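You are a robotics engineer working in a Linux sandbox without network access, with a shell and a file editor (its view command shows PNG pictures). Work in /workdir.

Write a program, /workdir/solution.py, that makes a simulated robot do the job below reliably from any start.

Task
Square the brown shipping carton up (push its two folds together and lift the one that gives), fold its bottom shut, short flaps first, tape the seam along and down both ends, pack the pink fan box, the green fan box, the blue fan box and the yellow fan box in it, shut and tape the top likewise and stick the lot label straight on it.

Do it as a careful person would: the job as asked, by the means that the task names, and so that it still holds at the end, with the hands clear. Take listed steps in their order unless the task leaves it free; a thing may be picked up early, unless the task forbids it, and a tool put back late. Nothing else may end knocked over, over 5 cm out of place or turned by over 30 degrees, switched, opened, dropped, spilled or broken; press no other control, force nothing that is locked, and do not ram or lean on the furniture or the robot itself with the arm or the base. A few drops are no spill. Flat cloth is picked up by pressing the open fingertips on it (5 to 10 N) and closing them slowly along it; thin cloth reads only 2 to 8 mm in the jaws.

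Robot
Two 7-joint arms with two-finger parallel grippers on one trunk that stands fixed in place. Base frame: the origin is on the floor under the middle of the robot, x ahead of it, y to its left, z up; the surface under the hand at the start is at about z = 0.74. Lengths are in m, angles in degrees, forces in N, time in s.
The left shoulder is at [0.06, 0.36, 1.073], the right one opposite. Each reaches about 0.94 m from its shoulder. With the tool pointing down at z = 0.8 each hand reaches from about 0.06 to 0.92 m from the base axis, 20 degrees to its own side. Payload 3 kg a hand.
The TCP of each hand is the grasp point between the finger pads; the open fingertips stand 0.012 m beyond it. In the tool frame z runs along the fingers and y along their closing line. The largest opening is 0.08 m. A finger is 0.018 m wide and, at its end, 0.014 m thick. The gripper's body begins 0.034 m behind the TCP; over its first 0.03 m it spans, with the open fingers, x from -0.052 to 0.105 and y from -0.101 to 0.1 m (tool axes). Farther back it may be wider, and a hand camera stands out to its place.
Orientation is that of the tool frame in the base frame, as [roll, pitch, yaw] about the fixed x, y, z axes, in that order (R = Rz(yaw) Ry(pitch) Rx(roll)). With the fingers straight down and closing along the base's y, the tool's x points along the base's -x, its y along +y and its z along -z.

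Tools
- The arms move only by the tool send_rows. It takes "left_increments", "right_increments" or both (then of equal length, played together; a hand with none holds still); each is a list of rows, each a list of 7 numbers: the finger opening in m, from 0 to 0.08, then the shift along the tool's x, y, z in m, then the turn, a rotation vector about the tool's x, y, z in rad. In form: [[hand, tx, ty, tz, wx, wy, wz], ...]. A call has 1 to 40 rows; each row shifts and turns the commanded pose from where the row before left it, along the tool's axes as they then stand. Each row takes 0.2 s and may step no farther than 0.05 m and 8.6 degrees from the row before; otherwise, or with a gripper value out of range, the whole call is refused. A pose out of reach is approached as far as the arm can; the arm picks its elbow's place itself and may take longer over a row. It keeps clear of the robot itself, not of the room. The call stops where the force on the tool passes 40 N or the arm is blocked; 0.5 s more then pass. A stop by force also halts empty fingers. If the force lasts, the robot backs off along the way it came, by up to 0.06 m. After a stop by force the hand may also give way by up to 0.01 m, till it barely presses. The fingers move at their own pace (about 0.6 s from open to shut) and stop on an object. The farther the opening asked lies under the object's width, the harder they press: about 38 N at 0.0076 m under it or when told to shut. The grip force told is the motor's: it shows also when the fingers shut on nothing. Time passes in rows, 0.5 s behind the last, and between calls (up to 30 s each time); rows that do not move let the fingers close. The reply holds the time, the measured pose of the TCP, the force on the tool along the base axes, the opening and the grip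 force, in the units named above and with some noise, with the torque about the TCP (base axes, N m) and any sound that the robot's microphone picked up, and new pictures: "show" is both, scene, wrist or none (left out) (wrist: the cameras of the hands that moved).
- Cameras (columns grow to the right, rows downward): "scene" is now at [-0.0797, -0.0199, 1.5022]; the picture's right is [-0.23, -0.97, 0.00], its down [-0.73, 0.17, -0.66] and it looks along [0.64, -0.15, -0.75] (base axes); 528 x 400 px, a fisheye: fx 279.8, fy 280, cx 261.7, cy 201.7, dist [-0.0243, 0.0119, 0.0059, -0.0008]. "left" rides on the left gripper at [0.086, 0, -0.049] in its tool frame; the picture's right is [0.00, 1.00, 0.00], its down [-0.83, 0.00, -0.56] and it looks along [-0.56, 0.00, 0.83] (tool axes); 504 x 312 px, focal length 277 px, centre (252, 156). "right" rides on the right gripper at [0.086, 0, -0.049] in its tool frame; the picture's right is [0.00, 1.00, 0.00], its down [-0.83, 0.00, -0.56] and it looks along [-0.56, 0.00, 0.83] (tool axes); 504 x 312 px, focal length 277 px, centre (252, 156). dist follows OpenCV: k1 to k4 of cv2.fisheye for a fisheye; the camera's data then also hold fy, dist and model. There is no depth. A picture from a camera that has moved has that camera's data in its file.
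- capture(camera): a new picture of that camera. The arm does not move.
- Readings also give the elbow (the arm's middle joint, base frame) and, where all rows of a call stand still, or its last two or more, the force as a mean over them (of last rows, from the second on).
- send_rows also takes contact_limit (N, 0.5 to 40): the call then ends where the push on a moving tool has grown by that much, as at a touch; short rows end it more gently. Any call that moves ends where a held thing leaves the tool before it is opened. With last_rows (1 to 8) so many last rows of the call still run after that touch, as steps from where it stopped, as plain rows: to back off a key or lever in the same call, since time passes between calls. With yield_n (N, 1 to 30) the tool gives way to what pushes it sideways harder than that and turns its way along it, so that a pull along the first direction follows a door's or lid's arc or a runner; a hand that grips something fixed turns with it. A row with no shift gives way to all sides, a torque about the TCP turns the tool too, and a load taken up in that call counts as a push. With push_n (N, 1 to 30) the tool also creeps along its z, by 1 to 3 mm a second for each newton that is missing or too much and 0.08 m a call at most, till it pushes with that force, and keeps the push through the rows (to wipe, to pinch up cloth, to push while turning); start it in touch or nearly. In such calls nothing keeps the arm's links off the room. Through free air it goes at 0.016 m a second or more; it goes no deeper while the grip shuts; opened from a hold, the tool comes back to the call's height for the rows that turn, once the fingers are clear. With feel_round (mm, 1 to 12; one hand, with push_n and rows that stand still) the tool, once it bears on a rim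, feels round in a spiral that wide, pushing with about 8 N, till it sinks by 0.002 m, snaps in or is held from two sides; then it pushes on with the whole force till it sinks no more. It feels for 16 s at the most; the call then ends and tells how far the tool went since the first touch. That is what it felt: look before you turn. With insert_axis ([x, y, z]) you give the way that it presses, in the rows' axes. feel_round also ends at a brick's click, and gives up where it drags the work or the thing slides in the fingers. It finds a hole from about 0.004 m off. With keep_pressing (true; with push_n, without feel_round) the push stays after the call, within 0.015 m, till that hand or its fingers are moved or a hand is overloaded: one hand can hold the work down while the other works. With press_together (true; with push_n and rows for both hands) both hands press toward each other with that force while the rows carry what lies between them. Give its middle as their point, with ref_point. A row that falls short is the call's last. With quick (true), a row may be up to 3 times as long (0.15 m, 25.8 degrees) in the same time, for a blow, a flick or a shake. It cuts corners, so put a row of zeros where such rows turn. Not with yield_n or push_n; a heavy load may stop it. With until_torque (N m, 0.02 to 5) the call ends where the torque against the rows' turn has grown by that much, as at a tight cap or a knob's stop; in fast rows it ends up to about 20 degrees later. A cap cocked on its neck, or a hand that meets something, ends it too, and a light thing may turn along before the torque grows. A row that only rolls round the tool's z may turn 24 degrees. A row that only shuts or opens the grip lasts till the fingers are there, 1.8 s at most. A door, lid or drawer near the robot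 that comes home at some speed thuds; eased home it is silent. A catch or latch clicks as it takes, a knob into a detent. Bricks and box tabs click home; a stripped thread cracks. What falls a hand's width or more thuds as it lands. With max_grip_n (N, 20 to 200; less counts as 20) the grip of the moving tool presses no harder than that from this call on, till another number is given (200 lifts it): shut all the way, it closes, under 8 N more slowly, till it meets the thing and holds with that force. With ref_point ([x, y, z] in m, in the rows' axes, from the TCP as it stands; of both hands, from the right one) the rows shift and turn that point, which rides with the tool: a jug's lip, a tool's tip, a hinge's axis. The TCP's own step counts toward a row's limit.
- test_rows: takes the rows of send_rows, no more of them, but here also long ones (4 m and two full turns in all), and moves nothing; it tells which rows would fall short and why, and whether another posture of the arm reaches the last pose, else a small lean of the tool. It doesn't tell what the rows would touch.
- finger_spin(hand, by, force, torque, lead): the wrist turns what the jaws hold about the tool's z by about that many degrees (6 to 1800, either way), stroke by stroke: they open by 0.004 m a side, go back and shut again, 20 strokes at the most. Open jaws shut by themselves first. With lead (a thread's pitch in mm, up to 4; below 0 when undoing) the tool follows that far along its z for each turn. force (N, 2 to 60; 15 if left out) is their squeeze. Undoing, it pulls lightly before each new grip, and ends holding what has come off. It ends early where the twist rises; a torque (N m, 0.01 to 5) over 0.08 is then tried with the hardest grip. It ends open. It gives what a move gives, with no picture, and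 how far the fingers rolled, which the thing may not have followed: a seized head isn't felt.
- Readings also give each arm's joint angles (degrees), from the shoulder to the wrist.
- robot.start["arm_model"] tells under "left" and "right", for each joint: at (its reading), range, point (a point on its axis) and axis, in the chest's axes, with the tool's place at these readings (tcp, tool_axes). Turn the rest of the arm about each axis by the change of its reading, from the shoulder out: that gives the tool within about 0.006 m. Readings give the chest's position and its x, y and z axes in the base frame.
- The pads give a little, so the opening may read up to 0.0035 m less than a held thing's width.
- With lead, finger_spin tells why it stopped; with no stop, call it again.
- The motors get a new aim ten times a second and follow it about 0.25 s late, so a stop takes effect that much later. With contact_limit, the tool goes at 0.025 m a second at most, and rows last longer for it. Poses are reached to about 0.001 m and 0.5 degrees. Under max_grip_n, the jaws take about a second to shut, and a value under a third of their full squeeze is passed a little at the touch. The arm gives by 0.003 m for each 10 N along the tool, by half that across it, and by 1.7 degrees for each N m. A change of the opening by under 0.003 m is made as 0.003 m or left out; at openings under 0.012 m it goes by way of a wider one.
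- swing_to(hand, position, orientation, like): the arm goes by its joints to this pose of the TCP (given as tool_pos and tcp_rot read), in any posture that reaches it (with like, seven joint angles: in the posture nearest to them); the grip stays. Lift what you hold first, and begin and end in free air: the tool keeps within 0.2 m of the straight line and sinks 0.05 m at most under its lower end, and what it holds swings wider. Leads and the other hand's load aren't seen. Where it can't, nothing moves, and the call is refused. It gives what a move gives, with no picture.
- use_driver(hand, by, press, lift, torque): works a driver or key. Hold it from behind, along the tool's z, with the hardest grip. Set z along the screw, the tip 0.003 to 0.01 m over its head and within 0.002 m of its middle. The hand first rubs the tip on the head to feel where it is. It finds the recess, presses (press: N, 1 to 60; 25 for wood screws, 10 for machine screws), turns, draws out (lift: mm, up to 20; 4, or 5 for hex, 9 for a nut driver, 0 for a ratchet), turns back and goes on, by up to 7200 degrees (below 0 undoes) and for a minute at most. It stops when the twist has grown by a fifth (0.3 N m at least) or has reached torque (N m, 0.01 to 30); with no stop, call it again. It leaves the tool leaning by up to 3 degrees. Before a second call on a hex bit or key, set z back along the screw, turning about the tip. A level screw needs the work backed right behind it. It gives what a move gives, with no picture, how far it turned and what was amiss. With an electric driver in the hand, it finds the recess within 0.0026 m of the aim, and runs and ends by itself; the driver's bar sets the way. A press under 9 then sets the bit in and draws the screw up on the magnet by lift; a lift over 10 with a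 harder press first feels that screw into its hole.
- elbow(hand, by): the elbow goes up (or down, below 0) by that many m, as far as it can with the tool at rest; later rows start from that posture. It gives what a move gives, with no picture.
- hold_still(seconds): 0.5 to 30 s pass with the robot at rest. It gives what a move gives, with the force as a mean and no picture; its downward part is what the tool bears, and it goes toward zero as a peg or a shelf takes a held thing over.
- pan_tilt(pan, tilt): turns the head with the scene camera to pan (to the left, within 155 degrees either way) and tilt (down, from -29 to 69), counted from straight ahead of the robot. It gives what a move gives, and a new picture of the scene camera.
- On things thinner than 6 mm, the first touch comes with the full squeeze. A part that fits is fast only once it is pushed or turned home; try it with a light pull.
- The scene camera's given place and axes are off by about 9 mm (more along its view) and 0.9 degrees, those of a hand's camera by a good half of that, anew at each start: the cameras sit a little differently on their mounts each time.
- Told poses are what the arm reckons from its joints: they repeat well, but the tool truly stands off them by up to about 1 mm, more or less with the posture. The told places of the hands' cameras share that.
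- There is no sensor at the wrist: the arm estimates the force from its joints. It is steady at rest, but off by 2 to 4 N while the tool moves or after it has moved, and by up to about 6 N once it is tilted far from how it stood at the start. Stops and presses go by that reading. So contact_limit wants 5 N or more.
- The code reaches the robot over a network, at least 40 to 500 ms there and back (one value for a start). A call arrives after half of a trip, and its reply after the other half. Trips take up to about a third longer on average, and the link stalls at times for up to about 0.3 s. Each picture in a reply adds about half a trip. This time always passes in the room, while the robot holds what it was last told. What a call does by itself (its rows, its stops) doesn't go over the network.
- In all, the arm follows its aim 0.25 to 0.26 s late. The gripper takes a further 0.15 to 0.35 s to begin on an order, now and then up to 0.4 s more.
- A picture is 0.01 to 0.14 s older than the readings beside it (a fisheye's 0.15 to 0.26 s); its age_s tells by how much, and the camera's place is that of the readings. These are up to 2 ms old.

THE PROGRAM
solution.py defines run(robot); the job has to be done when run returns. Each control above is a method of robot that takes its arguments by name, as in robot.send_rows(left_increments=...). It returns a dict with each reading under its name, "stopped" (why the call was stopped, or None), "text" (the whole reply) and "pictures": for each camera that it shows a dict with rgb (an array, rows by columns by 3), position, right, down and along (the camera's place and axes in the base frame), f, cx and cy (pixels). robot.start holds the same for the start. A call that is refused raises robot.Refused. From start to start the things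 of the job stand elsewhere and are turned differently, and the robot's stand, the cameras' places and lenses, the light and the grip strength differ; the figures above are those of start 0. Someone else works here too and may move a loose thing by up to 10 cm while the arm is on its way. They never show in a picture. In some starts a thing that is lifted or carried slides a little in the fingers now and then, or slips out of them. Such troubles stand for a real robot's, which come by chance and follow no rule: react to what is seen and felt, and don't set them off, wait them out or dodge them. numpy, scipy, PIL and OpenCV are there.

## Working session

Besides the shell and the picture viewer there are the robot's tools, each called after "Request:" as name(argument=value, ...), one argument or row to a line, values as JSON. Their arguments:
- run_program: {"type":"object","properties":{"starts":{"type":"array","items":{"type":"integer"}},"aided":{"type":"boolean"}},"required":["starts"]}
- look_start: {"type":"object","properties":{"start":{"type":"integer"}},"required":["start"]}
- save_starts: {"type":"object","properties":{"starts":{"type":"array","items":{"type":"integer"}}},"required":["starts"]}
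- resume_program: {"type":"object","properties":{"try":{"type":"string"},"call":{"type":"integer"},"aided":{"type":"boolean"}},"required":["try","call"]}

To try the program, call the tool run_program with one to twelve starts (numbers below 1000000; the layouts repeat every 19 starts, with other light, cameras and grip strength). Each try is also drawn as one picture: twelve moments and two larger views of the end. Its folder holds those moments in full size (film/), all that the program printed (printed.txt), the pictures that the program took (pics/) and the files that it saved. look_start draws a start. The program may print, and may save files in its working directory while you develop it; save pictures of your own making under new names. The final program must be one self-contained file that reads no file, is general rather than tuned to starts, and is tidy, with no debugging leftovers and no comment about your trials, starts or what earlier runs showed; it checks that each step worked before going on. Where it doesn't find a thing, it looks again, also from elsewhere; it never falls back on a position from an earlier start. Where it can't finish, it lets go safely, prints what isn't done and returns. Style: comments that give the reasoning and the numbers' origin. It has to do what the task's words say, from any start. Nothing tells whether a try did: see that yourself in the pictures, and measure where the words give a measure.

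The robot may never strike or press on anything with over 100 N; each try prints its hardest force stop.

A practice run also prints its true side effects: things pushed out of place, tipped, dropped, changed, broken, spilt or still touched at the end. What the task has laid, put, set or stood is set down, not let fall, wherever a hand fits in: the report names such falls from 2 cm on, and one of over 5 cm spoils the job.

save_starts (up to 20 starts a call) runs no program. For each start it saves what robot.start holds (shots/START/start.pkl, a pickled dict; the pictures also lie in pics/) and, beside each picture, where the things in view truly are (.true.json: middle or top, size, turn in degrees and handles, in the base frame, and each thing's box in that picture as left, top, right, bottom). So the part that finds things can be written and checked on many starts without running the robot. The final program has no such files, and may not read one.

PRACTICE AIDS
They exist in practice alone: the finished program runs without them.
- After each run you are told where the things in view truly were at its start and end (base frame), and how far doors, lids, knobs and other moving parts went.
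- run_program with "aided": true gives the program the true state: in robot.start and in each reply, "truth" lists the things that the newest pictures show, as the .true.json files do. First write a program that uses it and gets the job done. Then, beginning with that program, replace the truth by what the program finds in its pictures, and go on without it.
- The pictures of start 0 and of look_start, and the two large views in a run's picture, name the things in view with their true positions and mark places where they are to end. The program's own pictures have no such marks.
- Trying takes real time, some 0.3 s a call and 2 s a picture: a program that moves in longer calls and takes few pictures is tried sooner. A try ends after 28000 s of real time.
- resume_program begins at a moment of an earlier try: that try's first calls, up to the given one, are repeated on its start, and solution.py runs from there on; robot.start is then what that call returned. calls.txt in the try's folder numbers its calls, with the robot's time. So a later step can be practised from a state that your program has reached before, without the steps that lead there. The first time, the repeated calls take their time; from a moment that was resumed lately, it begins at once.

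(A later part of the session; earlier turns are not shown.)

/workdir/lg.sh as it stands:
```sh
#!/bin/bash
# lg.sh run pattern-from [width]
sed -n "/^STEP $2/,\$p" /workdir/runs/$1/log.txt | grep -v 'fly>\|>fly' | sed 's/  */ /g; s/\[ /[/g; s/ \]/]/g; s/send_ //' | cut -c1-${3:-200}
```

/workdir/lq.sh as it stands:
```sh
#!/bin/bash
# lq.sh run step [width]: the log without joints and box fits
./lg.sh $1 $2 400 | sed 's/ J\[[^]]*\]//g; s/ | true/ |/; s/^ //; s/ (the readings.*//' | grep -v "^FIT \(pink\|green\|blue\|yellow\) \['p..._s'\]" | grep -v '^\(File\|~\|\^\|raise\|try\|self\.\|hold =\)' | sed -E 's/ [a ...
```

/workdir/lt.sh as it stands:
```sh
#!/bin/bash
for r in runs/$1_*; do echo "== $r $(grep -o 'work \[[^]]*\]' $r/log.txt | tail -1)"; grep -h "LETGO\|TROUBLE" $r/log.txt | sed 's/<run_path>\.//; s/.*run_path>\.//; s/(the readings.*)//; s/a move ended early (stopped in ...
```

```bash
cd /workdir && ./lt.sh 132 && ./lq.sh 132_start135 15 | cut -c1-220 | head -90
```

```text
== runs/132_start133 work [ 0.568 -0.18  80.   ]
LETGO Dropped: row 6 (right hand): the held thing left the tool ['tape:2354', 'measure_hold:2221', 'carry:1672']
== runs/132_start134 work [ 0.4874 -0.16   80.    ]
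== runs/132_start135 work [ 0.578 -0.18  90.   ]
LETGO Trouble: the label does not stay in its place ['stick_label:2482', 'peel_label:2447']
LETGO Trouble: the label does not stay in its place ['stick_label:2482', 'peel_label:2447']
LETGO Trouble: the label does not stay in its place ['stick_label:2482', 'peel_label:2447']
LETGO Trouble: the label does not stay in its place ['stick_label:2482', 'peel_label:2447']
TROUBLE the label does not stay in its place
== runs/132_start136 work [ 0.47 -0.2  80.  ]
LETGO Trouble: row 8 (left hand): passed its limit at 40 N  ['square_up:1929', 'make_room:1914', 'clear_away:1889']
LETGO Dropped: row 8 (right hand): the held thing left the tool ['tape:2353', 'tape_from_right:2325', 'move:567']
== runs/132_start137 work [ 0.498 -0.18  85.   ]
LETGO Dropped: the tape gun has slipped out ['tape:2344', 'pick_gun:2158']
== runs/132_start138 work [ 0.598 -0.16  85.   ]
== runs/132_start140 work [ 0.538 -0.2   75.   ]
== runs/132_start143 work [ 0.568 -0.18  80.   ]
== runs/132_start144 work [ 0.52 -0.18 85.  ]
== runs/132_start148 work [ 0.5974 -0.16   85.    ]
== runs/132_start149 work [ 0.428 -0.2   90.   ]
LETGO Trouble: the flat carton could not be brought to a free place ['square_up:1929', 'make_room:1922']
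== runs/132_start150 work [ 0.548 -0.2   85.   ]
STEP 15 stick the label on 1442.4 cpu 15 carton [0.5741 -0.1835 87.6316] work [0.578 -0.18 90.]
FIT white ['p144_l', 'p145_s'] [0.7738 0.0012 24.7057] m1.00 n92 | [0.775, 0.002, 0.815] -65.0 0 
1457.9 glide:1645 L [0.627 -0.066 1.1] F[3 3 -1] o0.080 
FIT card ['p146_s'] [0.5744 -0.1832 87.9288 -1.0056 87.0589 88.5532 84.3745 89.956] m0.99 n244 | [0.662, -0.185, 0.792] -92.0 90 bbf=90.0 btf=90.3 bw=91.7 fbf=90.2 ftf=90.3 lbf=89.8 ltf=90.0 lw=88.3 r
1473.5 clasp:1977 L [0.578 -0.037 0.823] F[2 1 1] o0.021 R [0.569 -0.33 0.822] F[-2 2 2] o0.020 
1475.3 clasp:1979 L [0.58 -0.045 0.823] F[1 12 0] o0.021 R [0.57 -0.322 0.823] F[-1 -8 1] o0.020 
1476.4 carry_carton:2015 L [0.58 -0.045 0.823] F[1 11 0] o0.021 R [0.57 -0.322 0.823] F[-1 -9 1] o0.020 
1481.8 carry_carton:2015 L [0.599 -0.181 0.821] F[1 14 0] o0.021 R [0.589 -0.457 0.822] F[0 -6 2] o0.020 
1482.8 carry_carton:2015 L [0.599 -0.181 0.821] F[1 13 0] o0.021 R [0.588 -0.457 0.822] F[0 -6 2] o0.020 
1484.3 unclasp:1984 L [0.597 -0.175 0.822] F[2 1 1] o0.021 R [0.588 -0.464 0.821] F[0 2 0] o0.020 
1486.4 unclasp:1985 L [0.598 -0.144 1.004] F[2 -1 0] o0.021 R [0.587 -0.495 1.005] F[1 2 0] o0.020 
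1488.5 unclasp:1986 L [0.599 -0.105 1.106] F[2 2 1] o0.021 R [0.585 -0.534 1.106] F[1 2 1] o0.020 
FIT card ['p147_s', 'p148_l', 'p149_r'] [0.5704 -0.3187 85.8058 -0.7243 86.5849 88.3699 84.3878 94.4138] m0.89 n688 | [0.658, -0.322, 0.792] -94.0 90 bbf=90.0 btf=90.2 bw=91.7 fbf=90.2 ftf=90.2 lbf=89
FIT white ['p150_l', 'p151_s'] [0.774 0.0011 24.6471] m1.00 n92 | [0.775, 0.002, 0.815] -65.0 0 
1514.4 glide:1645 L [0.628 -0.066 1.1] F[3 2 0] o0.080 
FIT card ['p152_s'] [0.5708 -0.3166 86.269 -1.6418 86.7901 88.3719 84.6105 89.8451] m0.99 n227 | [0.658, -0.322, 0.792] -94.0 90 bbf=90.0 btf=90.2 bw=91.7 fbf=90.2 ftf=90.2 lbf=89.8 ltf=90.0 lw=88.3 r
1529.7 clasp:1977 L [0.579 -0.173 0.824] F[4 1 0] o0.020 R [0.56 -0.463 0.823] F[0 2 2] o0.020 
1531.5 clasp:1979 L [0.581 -0.18 0.824] F[4 11 0] o0.020 R [0.561 -0.456 0.823] F[0 -8 1] o0.020 
1532.5 carry_carton:2015 L [0.581 -0.18 0.824] F[4 11 0] o0.020 R [0.561 -0.456 0.823] F[0 -8 1] o0.020 
1534.1 carry_carton:2015 L [0.604 -0.181 0.823] F[3 11 1] o0.020 R [0.583 -0.457 0.822] F[-1 -8 2] o0.020 
1535.1 carry_carton:2015 L [0.604 -0.181 0.823] F[3 11 1] o0.020 R [0.583 -0.457 0.822] F[-1 -8 1] o0.020 
1536.7 unclasp:1984 L [0.602 -0.175 0.824] F[3 0 0] o0.020 R [0.583 -0.464 0.822] F[-1 2 1] o0.020 
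1538.8 unclasp:1985 L [0.604 -0.145 1.007] F[3 0 0] o0.020 R [0.58 -0.494 1.005] F[0 2 0] o0.020 
1540.9 unclasp:1986 L [0.606 -0.105 1.108] F[3 2 0] o0.020 R [0.578 -0.534 1.106] F[0 2 1] o0.020 
FIT card ['p153_s', 'p154_l', 'p155_r'] [0.5706 -0.3186 85.8915 -0.3969 86.767 88.8629 84.5295 177.8054] m0.88 n701 | [0.658, -0.322, 0.792] -94.0 90 bbf=90.0 btf=90.2 bw=91.7 fbf=90.2 ftf=90.2 lbf=89
FIT white ['p156_l', 'p157_s'] [0.7742 0.0011 24.6296] m1.00 n91 | [0.775, 0.002, 0.815] -65.0 0 
1566.3 glide:1645 L [0.628 -0.066 1.1] F[1 3 -1] o0.080 
FIT card ['p158_s'] [0.571 -0.3168 86.1692 -1.6256 86.9737 88.8622 84.6924 89.8136] m0.99 n229 | [0.658, -0.322, 0.792] -94.0 90 bbf=90.0 btf=90.2 bw=91.7 fbf=90.2 ftf=90.2 lbf=89.8 ltf=89.9 lw=88.3 r
1581.8 clasp:1977 L [0.577 -0.172 0.823] F[2 1 1] o0.020 R [0.56 -0.462 0.823] F[0 2 2] o0.020 
1583.6 clasp:1979 L [0.579 -0.18 0.823] F[3 10 1] o0.020 R [0.56 -0.456 0.823] F[0 -10 0] o0.020 
1584.6 carry_carton:2015 L [0.579 -0.18 0.823] F[3 10 1] o0.020 R [0.56 -0.456 0.823] F[0 -10 0] o0.020 
1586.2 carry_carton:2015 L [0.601 -0.181 0.823] F[3 11 1] o0.020 R [0.583 -0.457 0.823] F[-2 -8 0] o0.020 
1587.2 carry_carton:2015 L [0.601 -0.181 0.823] F[3 11 1] o0.020 R [0.583 -0.457 0.823] F[-2 -8 0] o0.020 
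1588.8 unclasp:1984 L [0.6 -0.174 0.824] F[2 1 0] o0.020 R [0.582 -0.464 0.822] F[0 3 1] o0.020 
1591.6 unclasp:1985 L [0.602 -0.145 1.007] F[3 2 0] o0.020 R [0.581 -0.494 1.005] F[1 2 1] o0.020 
1593.2 unclasp:1986 L [0.605 -0.104 1.108] F[2 1 1] o0.020 R [0.578 -0.535 1.106] F[1 2 2] o0.020 
FIT card ['p159_s', 'p160_l', 'p161_r'] [0.5704 -0.3189 85.9282 -0.3155 85.697 88.7536 104.8625 90.8464] m0.87 n680 | [0.658, -0.322, 0.792] -94.0 90 bbf=90.0 btf=90.2 bw=91.7 fbf=90.2 ftf=90.2 lbf=89
FIT white ['p162_l', 'p163_s'] [0.7743 0.0015 24.6302] m1.00 n92 | [0.775, 0.002, 0.815] -65.0 0 
1619.6 glide:1645 L [0.627 -0.066 1.099] F[1 2 -1] o0.080 
FIT card ['p164_s'] [0.5709 -0.3166 86.3151 -1.3697 85.9777 88.7568 90. 89.8308] m0.99 n219 | [0.658, -0.322, 0.792] -94.0 90 bbf=90.0 btf=90.2 bw=91.7 fbf=90.2 ftf=90.2 lbf=89.8 ltf=89.9 lw=88.3 rbf=
1634.9 clasp:1977 L [0.578 -0.173 0.823] F[4 1 -1] o0.020 R [0.56 -0.464 0.823] F[1 1 1] o0.020 
1636.7 clasp:1979 L [0.579 -0.18 0.823] F[4 12 0] o0.020 R [0.56 -0.456 0.824] F[0 -9 1] o0.020 
1637.7 carry_carton:2015 L [0.579 -0.18 0.823] F[4 11 0] o0.020 R [0.56 -0.456 0.824] F[0 -9 1] o0.020 
1639.3 carry_carton:2015 L [0.602 -0.181 0.822] F[2 11 1] o0.020 R [0.584 -0.457 0.824] F[0 -9 0] o0.020 
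1640.3 carry_carton:2015 L [0.602 -0.182 0.822] F[2 11 1] o0.020 R [0.584 -0.457 0.823] F[-1 -9 1] o0.020 
1641.9 unclasp:1984 L [0.6 -0.174 0.823] F[3 0 1] o0.020 R [0.582 -0.464 0.823] F[1 3 1] o0.020 
1643.9 unclasp:1985 L [0.603 -0.144 1.006] F[2 1 0] o0.020 R [0.58 -0.494 1.006] F[1 1 0] o0.020 
1645.5 unclasp:1986 L [0.605 -0.105 1.108] F[2 2 0] o0.020 R [0.577 -0.534 1.108] F[0 2 2] o0.020 
FIT card ['p165_s', 'p166_l', 'p167_r'] [0.5705 -0.3188 85.9345 -0.1554 86.0596 88.9155 86.5084 91.7506] m0.86 n694 | [0.658, -0.322, 0.792] -94.0 90 bbf=90.0 btf=90.2 bw=91.7 fbf=90.2 ftf=90.2 lbf=89
FIT white ['p168_l', 'p169_s'] [0.7738 0.0012 24.6929] m1.00 n92 | [0.775, 0.002, 0.815] -65.0 0 
1670.0 glide:1645 L [0.627 -0.066 1.1] F[2 2 0] o0.080 
FIT card ['p170_s'] [0.571 -0.3167 86.3475 -1.2885 86.2936 88.9146 86.4254 89.8403] m0.99 n227 | [0.658, -0.322, 0.792] -94.0 90 bbf=90.0 btf=90.2 bw=91.7 fbf=90.2 ftf=90.2 lbf=89.8 ltf=89.9 lw=88.3 r
1685.3 clasp:1977 L [0.578 -0.172 0.823] F[3 0 1] o0.020 R [0.56 -0.464 0.822] F[0 1 2] o0.020 
1687.1 clasp:1979 L [0.579 -0.18 0.823] F[3 10 1] o0.020 R [0.561 -0.456 0.822] F[-1 -8 2] o0.020 
1688.1 carry_carton:2015 L [0.579 -0.18 0.823] F[3 9 1] o0.020 R [0.561 -0.456 0.822] F[-1 -8 2] o0.020 
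1689.7 carry_carton:2015 L [0.602 -0.181 0.822] F[2 9 1] o0.020 R [0.583 -0.457 0.822] F[-1 -7 1] o0.020 
1690.7 carry_carton:2015 L [0.602 -0.181 0.822] F[2 9 1] o0.020 R [0.583 -0.457 0.822] F[-2 -8 0] o0.020 
1692.3 unclasp:1984 L [0.6 -0.174 0.823] F[1 0 0] o0.020 R [0.583 -0.464 0.822] F[0 2 0] o0.020 
1694.3 unclasp:1985 L [0.602 -0.144 1.007] F[3 1 0] o0.020 R [0.58 -0.495 1.005] F[-1 1 0] o0.020 
1695.7 unclasp:1986 L [0.606 -0.105 1.107] F[3 1 0] o0.020 R [0.577 -0.535 1.106] F[0 2 1] o0.020 
FIT card ['p171_s', 'p172_l', 'p173_r'] [0.5704 -0.319 85.9607 0.5492 85.4912 89.0233 87.1062 113.2662] m0.87 n663 | [0.658, -0.322, 0.792] -94.0 90 bbf=90.0 btf=90.2 bw=91.7 fbf=90.2 ftf=90.2 lbf=89.
FIT white ['p174_l', 'p175_s'] [0.774 0.0011 24.7109] m1.00 n93 | [0.775, 0.002, 0.815] -65.0 0 
1720.8 glide:1645 L [0.627 -0.066 1.1] F[2 2 0] o0.080 
FIT card ['p176_s'] [0.5711 -0.3164 86.3158 -1.0347 85.7096 89.0093 87.0016 89.8673] m0.98 n221 | [0.658, -0.322, 0.792] -94.0 90 bbf=90.0 btf=90.2 bw=91.7 fbf=90.2 ftf=90.2 lbf=89.8 ltf=89.9 lw=88.3 
1736.2 clasp:1977 L [0.578 -0.175 0.824] F[1 2 2] o0.020 R [0.561 -0.464 0.822] F[-1 3 2] o0.020 
1737.9 clasp:1979 L [0.58 -0.181 0.823] F[3 13 2] o0.020 R [0.561 -0.456 0.822] F[-1 -8 1] o0.020 
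1738.9 carry_carton:2015 L [0.58 -0.181 0.823] F[3 13 2] o0.020 R [0.561 -0.456 0.822] F[-1 -8 1] o0.020 
1740.5 carry_carton:2015 L [0.603 -0.183 0.823] F[4 12 1] o0.020 R [0.584 -0.458 0.823] F[-1 -9 2] o0.020 
1741.5 carry_carton:2015 L [0.603 -0.183 0.823] F[3 12 1] o0.020 R [0.584 -0.458 0.823] F[-1 -8 2] o0.020 
1743.2 unclasp:1984 L [0.601 -0.176 0.824] F[4 1 1] o0.020 R [0.584 -0.464 0.822] F[1 2 0] o0.020 
1745.2 unclasp:1985 L [0.603 -0.146 1.006] F[2 0 0] o0.020 R [0.581 -0.495 1.005] F[0 2 0] o0.020 
1746.6 unclasp:1986 L [0.605 -0.106 1.108] F[2 0 0] o0.020 R [0.578 -0.534 1.106] F[0 0 -1] o0.020 
FIT card ['p177_s', 'p178_l', 'p179_r'] [0.5712 -0.3197 85.2854 0.2833 86.0297 88.6742 86.5174 186.2044] m0.86 n669 | [0.659, -0.324, 0.792] -95.0 90 bbf=90.0 btf=90.1 bw=91.7 fbf=90.2 ftf=90.1 lbf=89
LETGO <run_path>.Trouble: the label does not stay in its place ['stick_label:2482', 'peel_label:2447']
FIT card ['p180_s', 'p181_l', 'p182_r'] [0.5714 -0.3197 85.2238 -0.005 86.228 88.7331 86.3249 176.527] m0.87 n697 | [0.659, -0.324, 0.792] -95.0 90 bbf=90.0 btf=90.1 bw=91.7 fbf=90.2 ftf=90.1 lbf=89.8
FIT white ['p183_l', 'p184_s'] [0.7739 0.0013 24.6693] m1.00 n91 | [0.775, 0.002, 0.815] -65.0 0 
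1789.3 glide:1645 L [0.628 -0.066 1.099] F[2 3 0] o0.080 
FIT card ['p185_s'] [0.5715 -0.3176 85.8355 -1.2124 86.4003 88.7382 86.2918 89.8402] m0.99 n220 | [0.659, -0.324, 0.792] -95.0 90 bbf=90.0 btf=90.1 bw=91.7 fbf=90.2 ftf=90.1 lbf=89.8 ltf=89.9 lw=88.3 
1804.3 clasp:1977 L [0.582 -0.173 0.824] F[4 0 1] o0.020 R [0.56 -0.465 0.822] F[0 1 1] o0.020 
1806.2 clasp:1979 L [0.583 -0.181 0.823] F[4 11 1] o0.020 R [0.56 -0.457 0.822] F[0 -7 1] o0.020 
1807.3 carry_carton:2015 L [0.583 -0.181 0.822] F[4 10 1] o0.020 R [0.56 -0.457 0.822] F[0 -7 1] o0.020 
1808.8 carry_carton:2015 L [0.604 -0.182 0.823] F[4 9 0] o0.020 R [0.581 -0.458 0.823] F[0 -8 1] o0.020 
1809.9 carry_carton:2015 L [0.604 -0.182 0.823] F[4 9 0] o0.020 R [0.582 -0.458 0.823] F[0 -8 0] o0.020 
1811.5 unclasp:1984 L [0.604 -0.174 0.823] F[3 -1 1] o0.020 R [0.581 -0.464 0.822] F[1 3 1] o0.020 
1813.5 unclasp:1985 L [0.606 -0.144 1.007] F[2 -1 1] o0.020 R [0.579 -0.494 1.005] F[0 2 0] o0.020 
1814.9 unclasp:1986 L [0.608 -0.104 1.109] F[2 0 -1] o0.020 R [0.575 -0.534 1.106] F[0 2 1] o0.020 
FIT card ['p186_s', 'p187_l', 'p188_r'] [0.5712 -0.3196 85.2506 -0.6963 86.1793 134.0791 84.755 91.5196] m0.88 n699 | [0.659, -0.324, 0.792] -95.0 90 bbf=90.0 btf=90.1 bw=91.7 fbf=90.2 ftf=90.1 lbf=89
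FIT white ['p189_l', 'p190_s'] [0.7737 0.0013 24.6784] m1.00 n92 | [0.775, 0.002, 0.815] -65.0 0 
1839.9 glide:1645 L [0.628 -0.066 1.099] F[1 3 1] o0.080 
FIT card ['p191_s'] [0.5716 -0.3173 85.7381 -1.4428 86.4248 90.0024 84.9198 89.8316] m0.99 n223 | [0.659, -0.324, 0.792] -95.0 90 bbf=90.0 btf=90.1 bw=91.7 fbf=90.2 ftf=90.1 lbf=89.8 ltf=89.9 lw=88.3 
```

```bash
cd /workdir && sed -n 1,480p src/g_job.py
```

```text
# ---------------------------------------------------------------- the job

OPEN, FOLDED, SHUT = (0, 0, 0, 0), (88, 50, 88, 50), (90, 90, 90, 90)
# For each box in turn: the end it goes to, where it is set down, and where its inner side is then pushed to.
PLACES = ((-1, 0.027, 0.07), (1, 0.027, 0.07), (-1, 0.027, 0.024), (1, 0.022, None))
# Each hand sees its half of the table from three sides: the point looked at, and the headings.
VIEWS = {"left": ((0.54, 0.08, TABLE), (-170, -80, 30)), "right": ((0.54, -0.35, TABLE), (170, 80, -30))}


def apart(spot, other):
    """How far two spots differ; a turn counts as the way of a point 0.1 out."""
    return np.linalg.norm((spot - other)[:2]) + 0.1 * abs(math.radians(wrap(spot[2] - other[2])))


def aligned(spot, like):
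    """The spot of a thing that looks the same from both ends, with the heading nearer to that of another."""
    return np.append(spot[:2], like[2] + wrap(spot[2] - like[2], 180))


def within_reach(hand, pose):
    """A pose in free air, moved towards the shoulder or away from it till the arm reaches it at ease."""
    inward = heading(bearing(SHOULDER[hand] - pose.position)) * np.sign(math.dist(SHOULDER[hand][:2], pose.position[:2]) - 0.38)
    poses = [pose.moved(inward * distance) for distance in np.arange(0, 0.25, 0.02)]
    return next((near for near in poses if posture(hand, near.position, near.R)[1] >= MARGIN), pose)


def joints_for(hand, pose, wrist=None):
    """The best posture for a pose, or the one whose last joint is nearest to an angle."""
    options = [joints for joints, _ in postures(hand, *pose[:2]) or postures(hand, *within_reach(hand, pose)[:2])]
    if not options:
        raise Trouble(f"the {hand} arm cannot reach {pose.position.round(2)}")
    return options[0] if wrist is None else min(options, key=lambda joints: abs(joints[6] - wrist))


def both(make, *keys):
    """The two hands' paths through the poses `make(side, *key)`."""
    return {hand: [make(side, *key) for key in keys] for hand, side in SIDE.items()}


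def found(thing, share=0.5):
    """A rightly placed shape finds edges under 0.7 to 1 of its outline, a wrong one under far less."""
    return thing.match > share and thing.evidence >= 12


class Job:
    def __init__(self, robot):
        self.rig = Rig(robot)
        self.table = self.carton = self.gun = self.label = self.leaflet = self.work = None  # spots
        self.boxes, self.offered = {}, None  # the spots of the fan boxes on the table, and the last one taken to the carton
        self.stance, self.skew, self.flaps = None, 0, OPEN  # the flat carton has no stance
        self.pictures = []  # those of the latest look
        self.gun_home, self.gun_out, self.hold = None, False, NOMINAL_HOLD  # it is out from being lifted till it is back home
        self.label_on, self.label_across = "feeder", None  # then in the "hand", then on the "carton"
        self.put_back = None  # how to get rid of what a hand holds, should trouble come

    # ------------------------------------------------------------ getting about

    def swing(self, **goals):
        """Swings each hand to its (pose, posture). One that finds no way tries again when the other has moved or parked."""
        rig = self.rig
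        for hand in [hand for hand, goal in goals.items() if not rig.swing(hand, *goal)]:
            for idle in set(HANDS) - set(goals):
                if rig.aim[idle].position[2] > CLEAR_Z - 0.01 and rig.opening(idle) > 0.07:
                    rig.swing(idle, PARK[idle], joints_for(idle, PARK[idle]))
            if not rig.swing(hand, *goals[hand]):
                raise Trouble(f"the {hand} arm finds no way to {goals[hand][0].position.round(2)}")

    def glide(self, step=0.04, **poses):
        """Straight through free air; an arm that winds itself up to a joint's end while still far off swings the rest."""
        try:
            self.rig.move(**poses, step=step)
        except FellShort:
            self.swing(**{hand: (pose, joints_for(hand, pose)) for hand, pose in poses.items()
                          if math.dist(pose.position, self.rig.aim[hand].position) > 0.04})

    def rise(self, *hands, to=CLEAR_Z):
        low = {hand: within_reach(hand, self.rig.aim[hand].raised(to)) for hand in hands if self.rig.aim[hand].position[2] < to - 0.005}
        if low:
            self.glide(**low)

    def fly(self, over=CLEAR_Z, wrist=None, **paths):
        """Up to a height, through free air and down to the start of each hand's path, and along it."""
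        self.rise(*paths, to=over)
        starts = {hand: path if isinstance(path, Pose) else path[0] for hand, path in paths.items()}
        self.swing(**{hand: (within_reach(hand, pose.raised(max(over, pose.position[2]))), joints_for(hand, pose, wrist))
                      for hand, pose in starts.items()})
        self.rig.move(**paths)

    def carry(self, hand, pose, over=CLEAR_Z):
        """Takes what a hand holds to a pose, level with it or higher, and turning the way that the wrist's last joint allows."""
        rig = self.rig
        height = max(pose.position[2], rig.aim[hand].position[2])
        start, above = (within_reach(hand, end.raised(height)).opened(0) for end in (rig.aim[hand], pose))
        rig.move(**{hand: start}, step=0.02)
        change = joints_for(hand, pose) - rig.joints(hand)
        middle = between(start, above, 0.5)._replace(R=rot(Z, SIDE[hand] * (change[6] - change[0] - change[2]) / 2) @ start.R)
        try:
            rig.move(**{hand: [middle, above, pose.opened(0)]}, step=0.03)
        except FellShort:
            self.fly(**{hand: pose.opened(0)}, over=over)

    def park(self, *hands):
        away = {hand: PARK[hand] for hand in hands if np.linalg.norm(self.rig.aim[hand].position - PARK[hand].position) > 0.005}
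        if away:
            self.fly(**away)

    def let_go(self):
        """After trouble the hands draw back along their fingers, put back what they hold and go to their parking places."""
        rig = self.rig
        for hand in HANDS:
            with contextlib.suppress(Trouble):
                pose = rig.aim[hand] = rig.pose(hand).opened(rig.aim[hand].opening)
                if pose.position[2] < CLEAR_Z - 0.005:
                    rig.move(**{hand: pose.moved(Z * 0.01 - pose.R[:, 2] * 0.03)}, step=0.01, loose=True)
        if self.put_back:
            with contextlib.suppress(Dropped):
                self.put_back()
            self.put_back = None
        for hand in HANDS:
            with contextlib.suppress(Trouble):
                self.park(hand)

    # ------------------------------------------------------------ looking

    def outlooks(self, views=VIEWS):
        """Pictures of the table from one place after another, for as long as they are asked for."""
        self.park(*HANDS)
        yield self.rig.picture("scene")
        for hand, (target, yaws) in views.items():
            for yaw in yaws:
                self.fly(**{hand: within_reach(hand, gaze(np.array(target), yaw, 0.48))})
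                yield self.rig.picture(hand)
            self.park(hand)

    def locate(self, what, finder, pictures=()):
        """Searches the whole table for a thing, in the given pictures and then in new ones."""
        for picture in itertools.chain(pictures, self.outlooks()):
            with contextlib.suppress(Trouble):
                thing = finder(picture, self.table)
                fit([thing], [picture])
                if found(thing):
                    self.park(*HANDS)
                    return thing
        raise Trouble(f"{what} was not found")

    def locate_box(self, colour, pictures=()):
        """Of a box's two headings, the one nearer to ahead suits the wrist's last joint."""
        box = self.locate(f"the {colour} fan box", partial(find_box, colour), pictures)
        box.values[2] = wrap(box.values[2] + 10, 180) - 10
        return box

    def refit(self, thing, *cameras, steps=(0.02, 0.02, 10), variants=((),)):
        """Fits a thing to new pictures. Someone may have moved it by 0.1 m, so the search starts all round."""
        self.pictures = [self.rig.picture(name) for name in cameras]
        shifts = (0, -0.04, 0.04, -0.08, 0.08)
        guesses = [(*shifted(thing.spot, along, left), *more) for along in shifts for left in shifts for more in variants]
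        rim = table_rim(self.table) if thing.colour in BOX_COLOURS else None  # the floor may have a box's colour
        search(thing, self.pictures, guesses, steps, rim=rim)
        fit([thing], self.pictures)
        return found(thing)

    def still_there(self, thing, *cameras):
        """From close up a camera sees so little of a thing that a search would slide along it, so it is only fitted."""
        fit([thing], [self.rig.picture(name) for name in cameras], (0.01, 0.005, 0.003))
        return found(thing)

    def survey(self):
        """Finds everything, and learns how the cameras sit on their mounts from seeing it all from many sides."""
        self.rig.call("pan_tilt", pan=-12, tilt=48)
        pictures = list(self.outlooks())
        self.table = find_table(pictures[0])
        carton = self.locate("the flat carton", find_flat_carton, pictures)
        gun, label = self.locate("the tape gun", find_gun, pictures), self.locate("the label", find_label, pictures)
        boxes = [self.locate_box(colour, pictures) for colour in BOX_COLOURS]
        if crease_side(carton.spot, pictures[:1]) < 0:
            carton.values[2] += 180
        fit([carton, gun, label, *boxes], pictures, (0.03, 0.02, 0.008, 0.004), list(self.rig.cameras.values()))
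        if not all(map(found, (carton, gun, label))):
            raise Trouble("the pictures of the table do not agree")
        self.table = find_table(pictures[0])
        leaflet = find_leaflet(pictures[0], self.table)
        fit([leaflet], pictures[:1])
        self.carton, self.gun, self.label, self.leaflet = carton.spot, gun.spot, label.spot, leaflet.spot
        self.carton[2] = 85 + wrap(self.carton[2] - 85)
        self.boxes, self.gun_home = {box.colour: box.spot for box in boxes}, self.gun

    def carton_shape(self):
        if self.stance is None:
            return lying("card", FLAT_CARTON, self.carton)
        return made_up(self.stance, self.carton, self.flaps, self.skew)

    def measure(self):
        """Looks at the carton with the head and from beyond both ends, and takes its spot, skew and flaps from that."""
        flat = self.stance is None
        for turn in (0, -30, 30):
            carton = self.carton_shape()
            seen_as = (*self.carton[:2], (85 if flat else self.carton[2]) + turn)
            views = {hand: within_reach(hand, watching(side, seen_as, 0.8 if flat else 0.87)) for hand, side in SIDE.items()}
            self.fly(left=views["left"].opened(0 if self.label_on == "hand" else 0.08), right=views["right"])
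            steps = (0.02, 0.02, 10) if flat else (0.02, 0.02, 10, 0 if self.stance.shut else 8, 20, 20, 20, 20)
            skews = [(skew,) for skew in (0, 25, 50, 70, 85)] if self.stance == TUBE else [()]  # it may have sunk back
            if self.refit(carton, "scene", *HANDS, steps=steps, variants=skews):
                break
        else:
            if not flat:
                raise Trouble("the carton does not stand as it should")
            carton = self.locate("the flat carton", find_flat_carton)
        self.carton = aligned(carton.spot, self.carton)
        if not flat:
            self.skew, self.flaps = carton.values[3], np.minimum(carton.values[4:], 90)

    def confirm(self):
        """A last look before the hands touch the carton."""
        carton = self.carton_shape()
        carton.spread[3:] = 1
        if not (self.refit(carton, "scene") or self.refit(carton, "scene", *HANDS)) or apart(carton.spot, self.carton) > 0.02:
            raise Trouble("the carton is not where it was")

    # ------------------------------------------------------------ making room

    def fixed_blocks(self):
        """What has to stay where it is."""
        return feeder_blocks(self.label) + leaflet_blocks(self.leaflet) + ([] if self.gun_out else gun_blocks(self.gun))

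    def blocks_around(self, colour=None):
        """All that lies on the table but one box."""
        others = [box_block(spot) for other, spot in self.boxes.items() if other != colour]
        return self.fixed_blocks() + others + [carton_block(self.carton, self.stance, self.carton_shape().quads()[..., 2].max())]

    def pick_box(self, colour, choose):
        """Grips a fan box as `choose(spot)` says, looking at it from above and again just before the fingers go round it."""
        rig = self.rig
        for _ in range(6):
            grip = choose(self.boxes[colour])
            self.fly(left=on_box(self.boxes[colour], grip).raised(0.9))
            for z, look in ((0.9, self.refit), (0.815, self.still_there)):
                spot = self.boxes[colour]
                rig.move(left=[on_box(spot, grip).raised(rig.aim["left"].position[2]), on_box(spot, grip).raised(z)])
                box = lying(colour, FAN_BOX, spot)
                seen = look(box, "left", "scene")
                self.boxes[colour] = aligned((box if seen else self.locate_box(colour)).spot, spot)
                if not seen or apart(self.boxes[colour], spot) > 0.012:
                    break
            else:
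                pose = on_box(self.boxes[colour], grip)
                with contextlib.suppress(Touched):
                    rig.move(left=[pose.raised(0.81), pose], step=0.005, contact_limit=10)
                    if 0.033 < rig.grip("left", 0, 20) < 0.049:  # the box is 0.045 wide, or 0.038 on its side
                        self.put_back = partial(self.return_box, self.boxes[colour], grip)
                        return grip
                    rig.grip("left", pose.opening)
        raise Trouble(f"the {colour} fan box could not be picked up")

    def carry_box(self, pose):
        rig = self.rig
        if rig.aim["left"].position[2] < 0.87:
            rig.move(left=rig.aim["left"].raised(0.87), step=0.02)
        self.carry("left", pose)
        if rig.opening("left") < 0.03:
            raise Dropped("the box has slipped out")

    def set_box_down(self, spot, grip):
        pose = on_box(spot, grip)
        self.carry_box(pose.raised(0.87))
        self.rig.move(left=pose.opened(0).raised(0.83))
        with contextlib.suppress(Touched):  # a box that has slid in the fingers meets the table sooner
            self.rig.move(left=pose.opened(0), step=0.005, contact_limit=8)
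        self.rig.grip("left", pose.opening)
        self.put_back = None
        self.rise("left")

    def return_box(self, spot, grip):
        """From anywhere, the carton included."""
        if self.rig.opening("left") > 0.03:
            self.rise("left", to=1.0)
            self.set_box_down(spot, grip)

    def slide_box(self, colour):
        """Draws a box out of a tight place with a fingertip on its top."""
        pose, shift = plan_slide(self.boxes[colour], self.table, self.blocks_around(colour))
        self.fly(left=[within_reach("left", pose.raised(0.9)), pose.moved(Z * 0.015)])
        self.rig.move(left=pose, step=0.002)
        self.rig.move(left=[pose.moved(shift), pose.moved(shift + Z * 0.02)], step=0.005)

    def move_box(self, colour, taken):
        """Works towards a box lying clear of the spheres `taken`, where it is easy to pick up for packing."""
        blocks, goals = self.blocks_around(colour), []

        def choose(spot):
            grip = plan_grip(spot, OTHER_GRIPS, blocks)
            goals.append(plan_box_place(spot, grip, taken, self.table, blocks))
            return grip

        try:
            grip = self.pick_box(colour, choose)
            self.set_box_down(goals[-1], grip)
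        except NoRoom:
            self.slide_box(colour)
        except Dropped:  # it is then looked for with the others
            self.put_back = None

    def locate_boxes(self):
        self.park(*HANDS)
        scene = self.rig.picture("scene")
        self.boxes = {colour: self.locate_box(colour, [scene]).spot for colour in self.boxes}

    def clear_away(self, *uses):
        """Moves the boxes that are in the way of some uses of space, beginning with the outermost."""
        taken = np.concatenate([filled(use)[0] for use in uses])
        for _ in range(9):
            self.locate_boxes()
            in_the_way = [colour for colour, spot in self.boxes.items() if gap(taken, [box_block(spot)]) < ROOM]
            if not in_the_way:
                return
            self.move_box(max(in_the_way, key=lambda colour: self.boxes[colour][1]), taken)
        raise Trouble("the fan boxes could not be cleared away")

    def drag(self, goal, offset):
        """Slides the flat carton to a spot. The fingers are sent 0.003 to 0.007 into it, which the arms' give makes 9 to 19 N."""
        def hands(*shares, up=0.0):
            return {hand: [dragging(self.carton, goal, share, 0.7455 + up, offset)[hand] for share in shares] for hand in HANDS}

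        self.fly(**hands(0, up=0.025))
        self.confirm()
        self.rig.move(**hands(0, up=0.01), step=0.005)
        self.rig.move(**hands(0), step=0.002)
        self.rig.move(**hands(*np.linspace(0, 1, 2 + int(abs(goal[2] - self.carton[2]) / 5))[1:]), step=0.004)
        self.rig.move(**hands(1, up=0.025), step=0.01)
        self.carton = goal
        self.measure()

    def make_room(self):
        """Chooses where to work, clears that of boxes and brings the flat carton to where it can be squared up."""
        blocks = self.fixed_blocks()
        self.work = plan_work(self.table, self.label, blocks)
        for _ in range(12):  # the fingers slip on the card, so a drag may go only half of its way
            goal = plan_squaring(self.carton, self.work, self.table, blocks)
            uses = [*squaring_uses(goal, self.work), *work_uses(self.work)]
            if apart(goal, self.carton) < 0.008:
                return self.clear_away(*uses)
            way = plan_drag(self.carton, goal, self.table, blocks)
            # In a turn of more than 30 degrees the arms would meet, so the hands then take a new hold.
            goal = way[0] + (way[1] - way[0]) * 30 / max(30, abs(way[1][2] - way[0][2]))
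            offset = plan_press(self.carton, goal, self.table, blocks)
            swept = [flat_rims(a + (b - a) * share) for a, b in zip(way, way[1:]) for share in np.linspace(0.2, 1, 5)]
            self.clear_away(*swept, *drag_uses(self.carton, goal, offset), *uses)
            self.drag(goal, offset)
        raise Trouble("the flat carton could not be brought to a free place")

    # ------------------------------------------------------------ squaring and turning

    def square_up(self):
        """The creases spring back by some 45 degrees, so the walls are bent to 135, or farther if that was too little."""
        if self.stance is None:
            self.make_room()
        bend = 135
        for _ in range(4):
            if self.stance and self.skew < 5:
                return
            self.raise_fold(bend)
            if self.skew < 20:
                bend = min(155, bend + self.skew)
        raise Trouble("the carton does not stay square")

    def raise_fold(self, bend):
        """Pushes the two folds together and lifts the right one, which gives; a leaning tube is taken up where it stands."""
        rig, start, flat = self.rig, 0, self.carton
        if self.stance:
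            start = 90 - self.skew
            flat = shifted(self.carton, END_WALL / 2 * cosd(start) - lower_wall(RAISED))

        def folds(*keys):
            if not start:
                return both(raising, *[(flat, *key) for key in keys])
            # The left hand could not reach much farther, so now the lower wall stays put and the right fold swings round it.
            return {"left": [raising(1, flat, max(angle, RAISED), *rest) for angle, *rest in keys],
                    "right": [raising(-1, shifted(flat, lower_wall(RAISED) - lower_wall(angle)), angle, *rest) for angle, *rest in keys]}

        self.fly(**folds((start, -0.014, 0.1), (start, -0.012, 0.025)))
        self.confirm()
        rig.move(**folds((start, -0.008)), step=0.005)
        self.carton, self.stance, self.skew = shifted(flat, lower_wall(RAISED)), TUBE, 0
        # 0.009 of squeeze from each side is about 23 N, enough to start the buckling; less holds the fold later.
        rig.move(**folds((start, np.interp(start, (10, 25, 76), (0.009, 0.004, 0)))), step=0.002)
        way = ((4, 0.009), (10, 0.009), (15, 0.006), (25, 0.004), (40, 0.003), (50, 0.002), (60, 0.002), (RAISED, 0.002),
               (76, 0), (82, 0), (90, 0), (102, 0))
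        rig.move(**folds(*[key for key in way if key[0] > start]), step=0.004)
        rig.move(left=[raising(1, flat, 102, -out, up) for out, up in ((0.02, 0.01), (0.05, 0.1), (0.13, 0.25))], step=0.02)
        rig.move(right=[leaning_over(flat, a) for a in np.linspace(102, bend, 6)], step=0.005)
        rig.wait(6)
        rig.move(right=[leaning_over(flat, a, 0.1775) for a in np.linspace(bend, 90, 6)] + [leaning_over(flat, 80, 0.2145)], step=0.006)
        self.measure()

    def at_ends(self, point, roll, tilt, *keys):
        """Both hands' paths at the carton's end walls, through pairs of a height and a distance from the middle."""
        return both(at_end, *[(np.append(point[:2], z), self.carton[2], roll, half, tilt) for z, half in keys])

    def clasp(self, point, roll, tilt):
        """Takes the carton between the hands. Each is sent 0.006 into its end wall, which the arms' give makes about 13 N."""
        rig, hands = self.rig, partial(self.at_ends, point, roll, tilt)
        self.fly(**hands((CLEAR_Z, 0.19), (TURN_Z, 0.15), (point[2], 0.14)))
        self.confirm()
        rig.move(**hands((point[2], 0.131)), step=0.005)
        free = rig.force("left") - rig.force("right")
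        rig.move(**hands((point[2], CLASPED)), step=0.003)
        if (rig.force("left") - rig.force("right") - free) @ heading(self.carton[2]) / 2 < 6:
            raise Trouble("the hands did not feel the carton between them")

    def unclasp(self, point, tilt):
        self.rig.move(**self.at_ends(point, 0, tilt, (point[2], 0.13)), step=0.004)
        self.rig.move(**self.at_ends(point, 0, tilt, (point[2], 0.145), (1.0, 0.16)))
        self.rig.move(**self.at_ends(point, 0, 30, (CLEAR_Z, 0.2)))
        self.measure()

    def turn(self, turn):
        """Turns the carton's near side up, and sets it down at the work spot."""
        if self.stance == turn.after:
            return
        rig, start, goal = self.rig, self.carton, landing(turn, self.work)
        self.clear_away(*turn_uses(turn, start, goal, turn.tilt), *work_uses(self.work))
        first, last = turn_grips(turn, start, goal)
        self.clasp(first, -90, 6)
        rig.move(**both(at_end, (first + Z * 0.02, start[2], -90, CLASPED)), step=0.01)
        turning = [(np.append((first + (last - first) * share)[:2], TURN_Z), start[2] + (goal[2] - start[2]) * share,
                    90 * share - 90, CLASPED) for share in np.linspace(0, 1, 19)]
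        try:
            rig.move(**both(at_end, *turning, (last + Z * 0.035, goal[2], 0, CLASPED)), step=0.02)
        except Trouble:  # it is set down as it stood before the hands let go
            rig.move(**both(at_end, turning[0], (first, start[2], -90, CLASPED)), step=0.01)
            raise
        rig.move(**both(at_end, *[(last + Z * 0.035 * (1 - share), goal[2], 0, CLASPED, 6 + (turn.tilt - 6) * min(1, share * 1.15))
                                  for share in np.linspace(0, 1, 13)[1:]]), step=0.003)
        self.carton, self.stance, self.flaps = goal, turn.after, OPEN
        self.unclasp(last, turn.tilt)

    def carry_carton(self, goal, tilt=25):
        """On its taped bottom the carton slides. On the edges of its flaps it has to be lifted, and sags by half of that."""
        start, height, up = self.carton, self.stance.height + CARRY_UP, 0 if self.stance == UPRIGHT else 0.03
        self.clasp(axes(start, height)[0], 0, tilt)
        for spot, lift, step in ((start, up, 0.008), (goal, up, 0.006), (goal, 0, 0.003)):
            self.rig.move(**both(at_end, (axes(spot, height + lift)[0], spot[2], 0, CLASPED, tilt)), step=step, turn=2)
        self.carton = goal
        self.unclasp(axes(goal, height)[0], tilt)

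    def fetch(self):
        """The arms have room to work on the carton only near the work spot, so one that has strayed is carried back."""
        if apart(self.carton, self.work) > STRAY:
            self.carry_carton(self.work)

    # ------------------------------------------------------------ flaps

    def fold_short_flaps(self):
        """A flap springs back by about 49 degrees, so each is held at 136, deep in the empty carton."""
        def keys(*pairs):
            return both(on_short_flap, *[(self.carton, *pair) for pair in pairs])

        self.fetch()
        self.fly(**keys((-0.02, 0.17), (-0.015, 0.1)))
        self.confirm()
        self.rig.move(**keys((-0.015, 0.07), (0, 0.07), (0.025, 0.063), (0.045, 0.048), (0.057, 0.025), (0.06, 0.002)), step=0.008)
        deep = (0.06, -0.03), (0.05, -0.033), (0.042, -0.036), (0.036, -0.038)
        self.rig.move(**keys(*deep), step=0.004)
        self.rig.wait(12)
        self.rig.move(**keys(*deep[-2::-1], (0.06, 0.01)), step=0.006)
        self.rig.move(**keys((0.06, 0.06), (0.03, 0.15)))
        self.flaps = (85, 0, 85, 0)
        self.measure()
        if min(self.flaps[::2]) < 40:  # between the upright long flaps a lying one shows little of its angle
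            raise Trouble("a short flap has not stayed down")

    def long_flap_path(self, side, *keys):
        return [on_long_flap(side, self.carton, self.stance, *key) for key in keys]

    def reach_long_flaps(self, angles):
        """Each hand comes from its own end. The right one goes on to its flap, and the left one's way there is given.

        The right arm swings that last piece too: rows would turn its wrist's bulge towards the left hand.
        """
```

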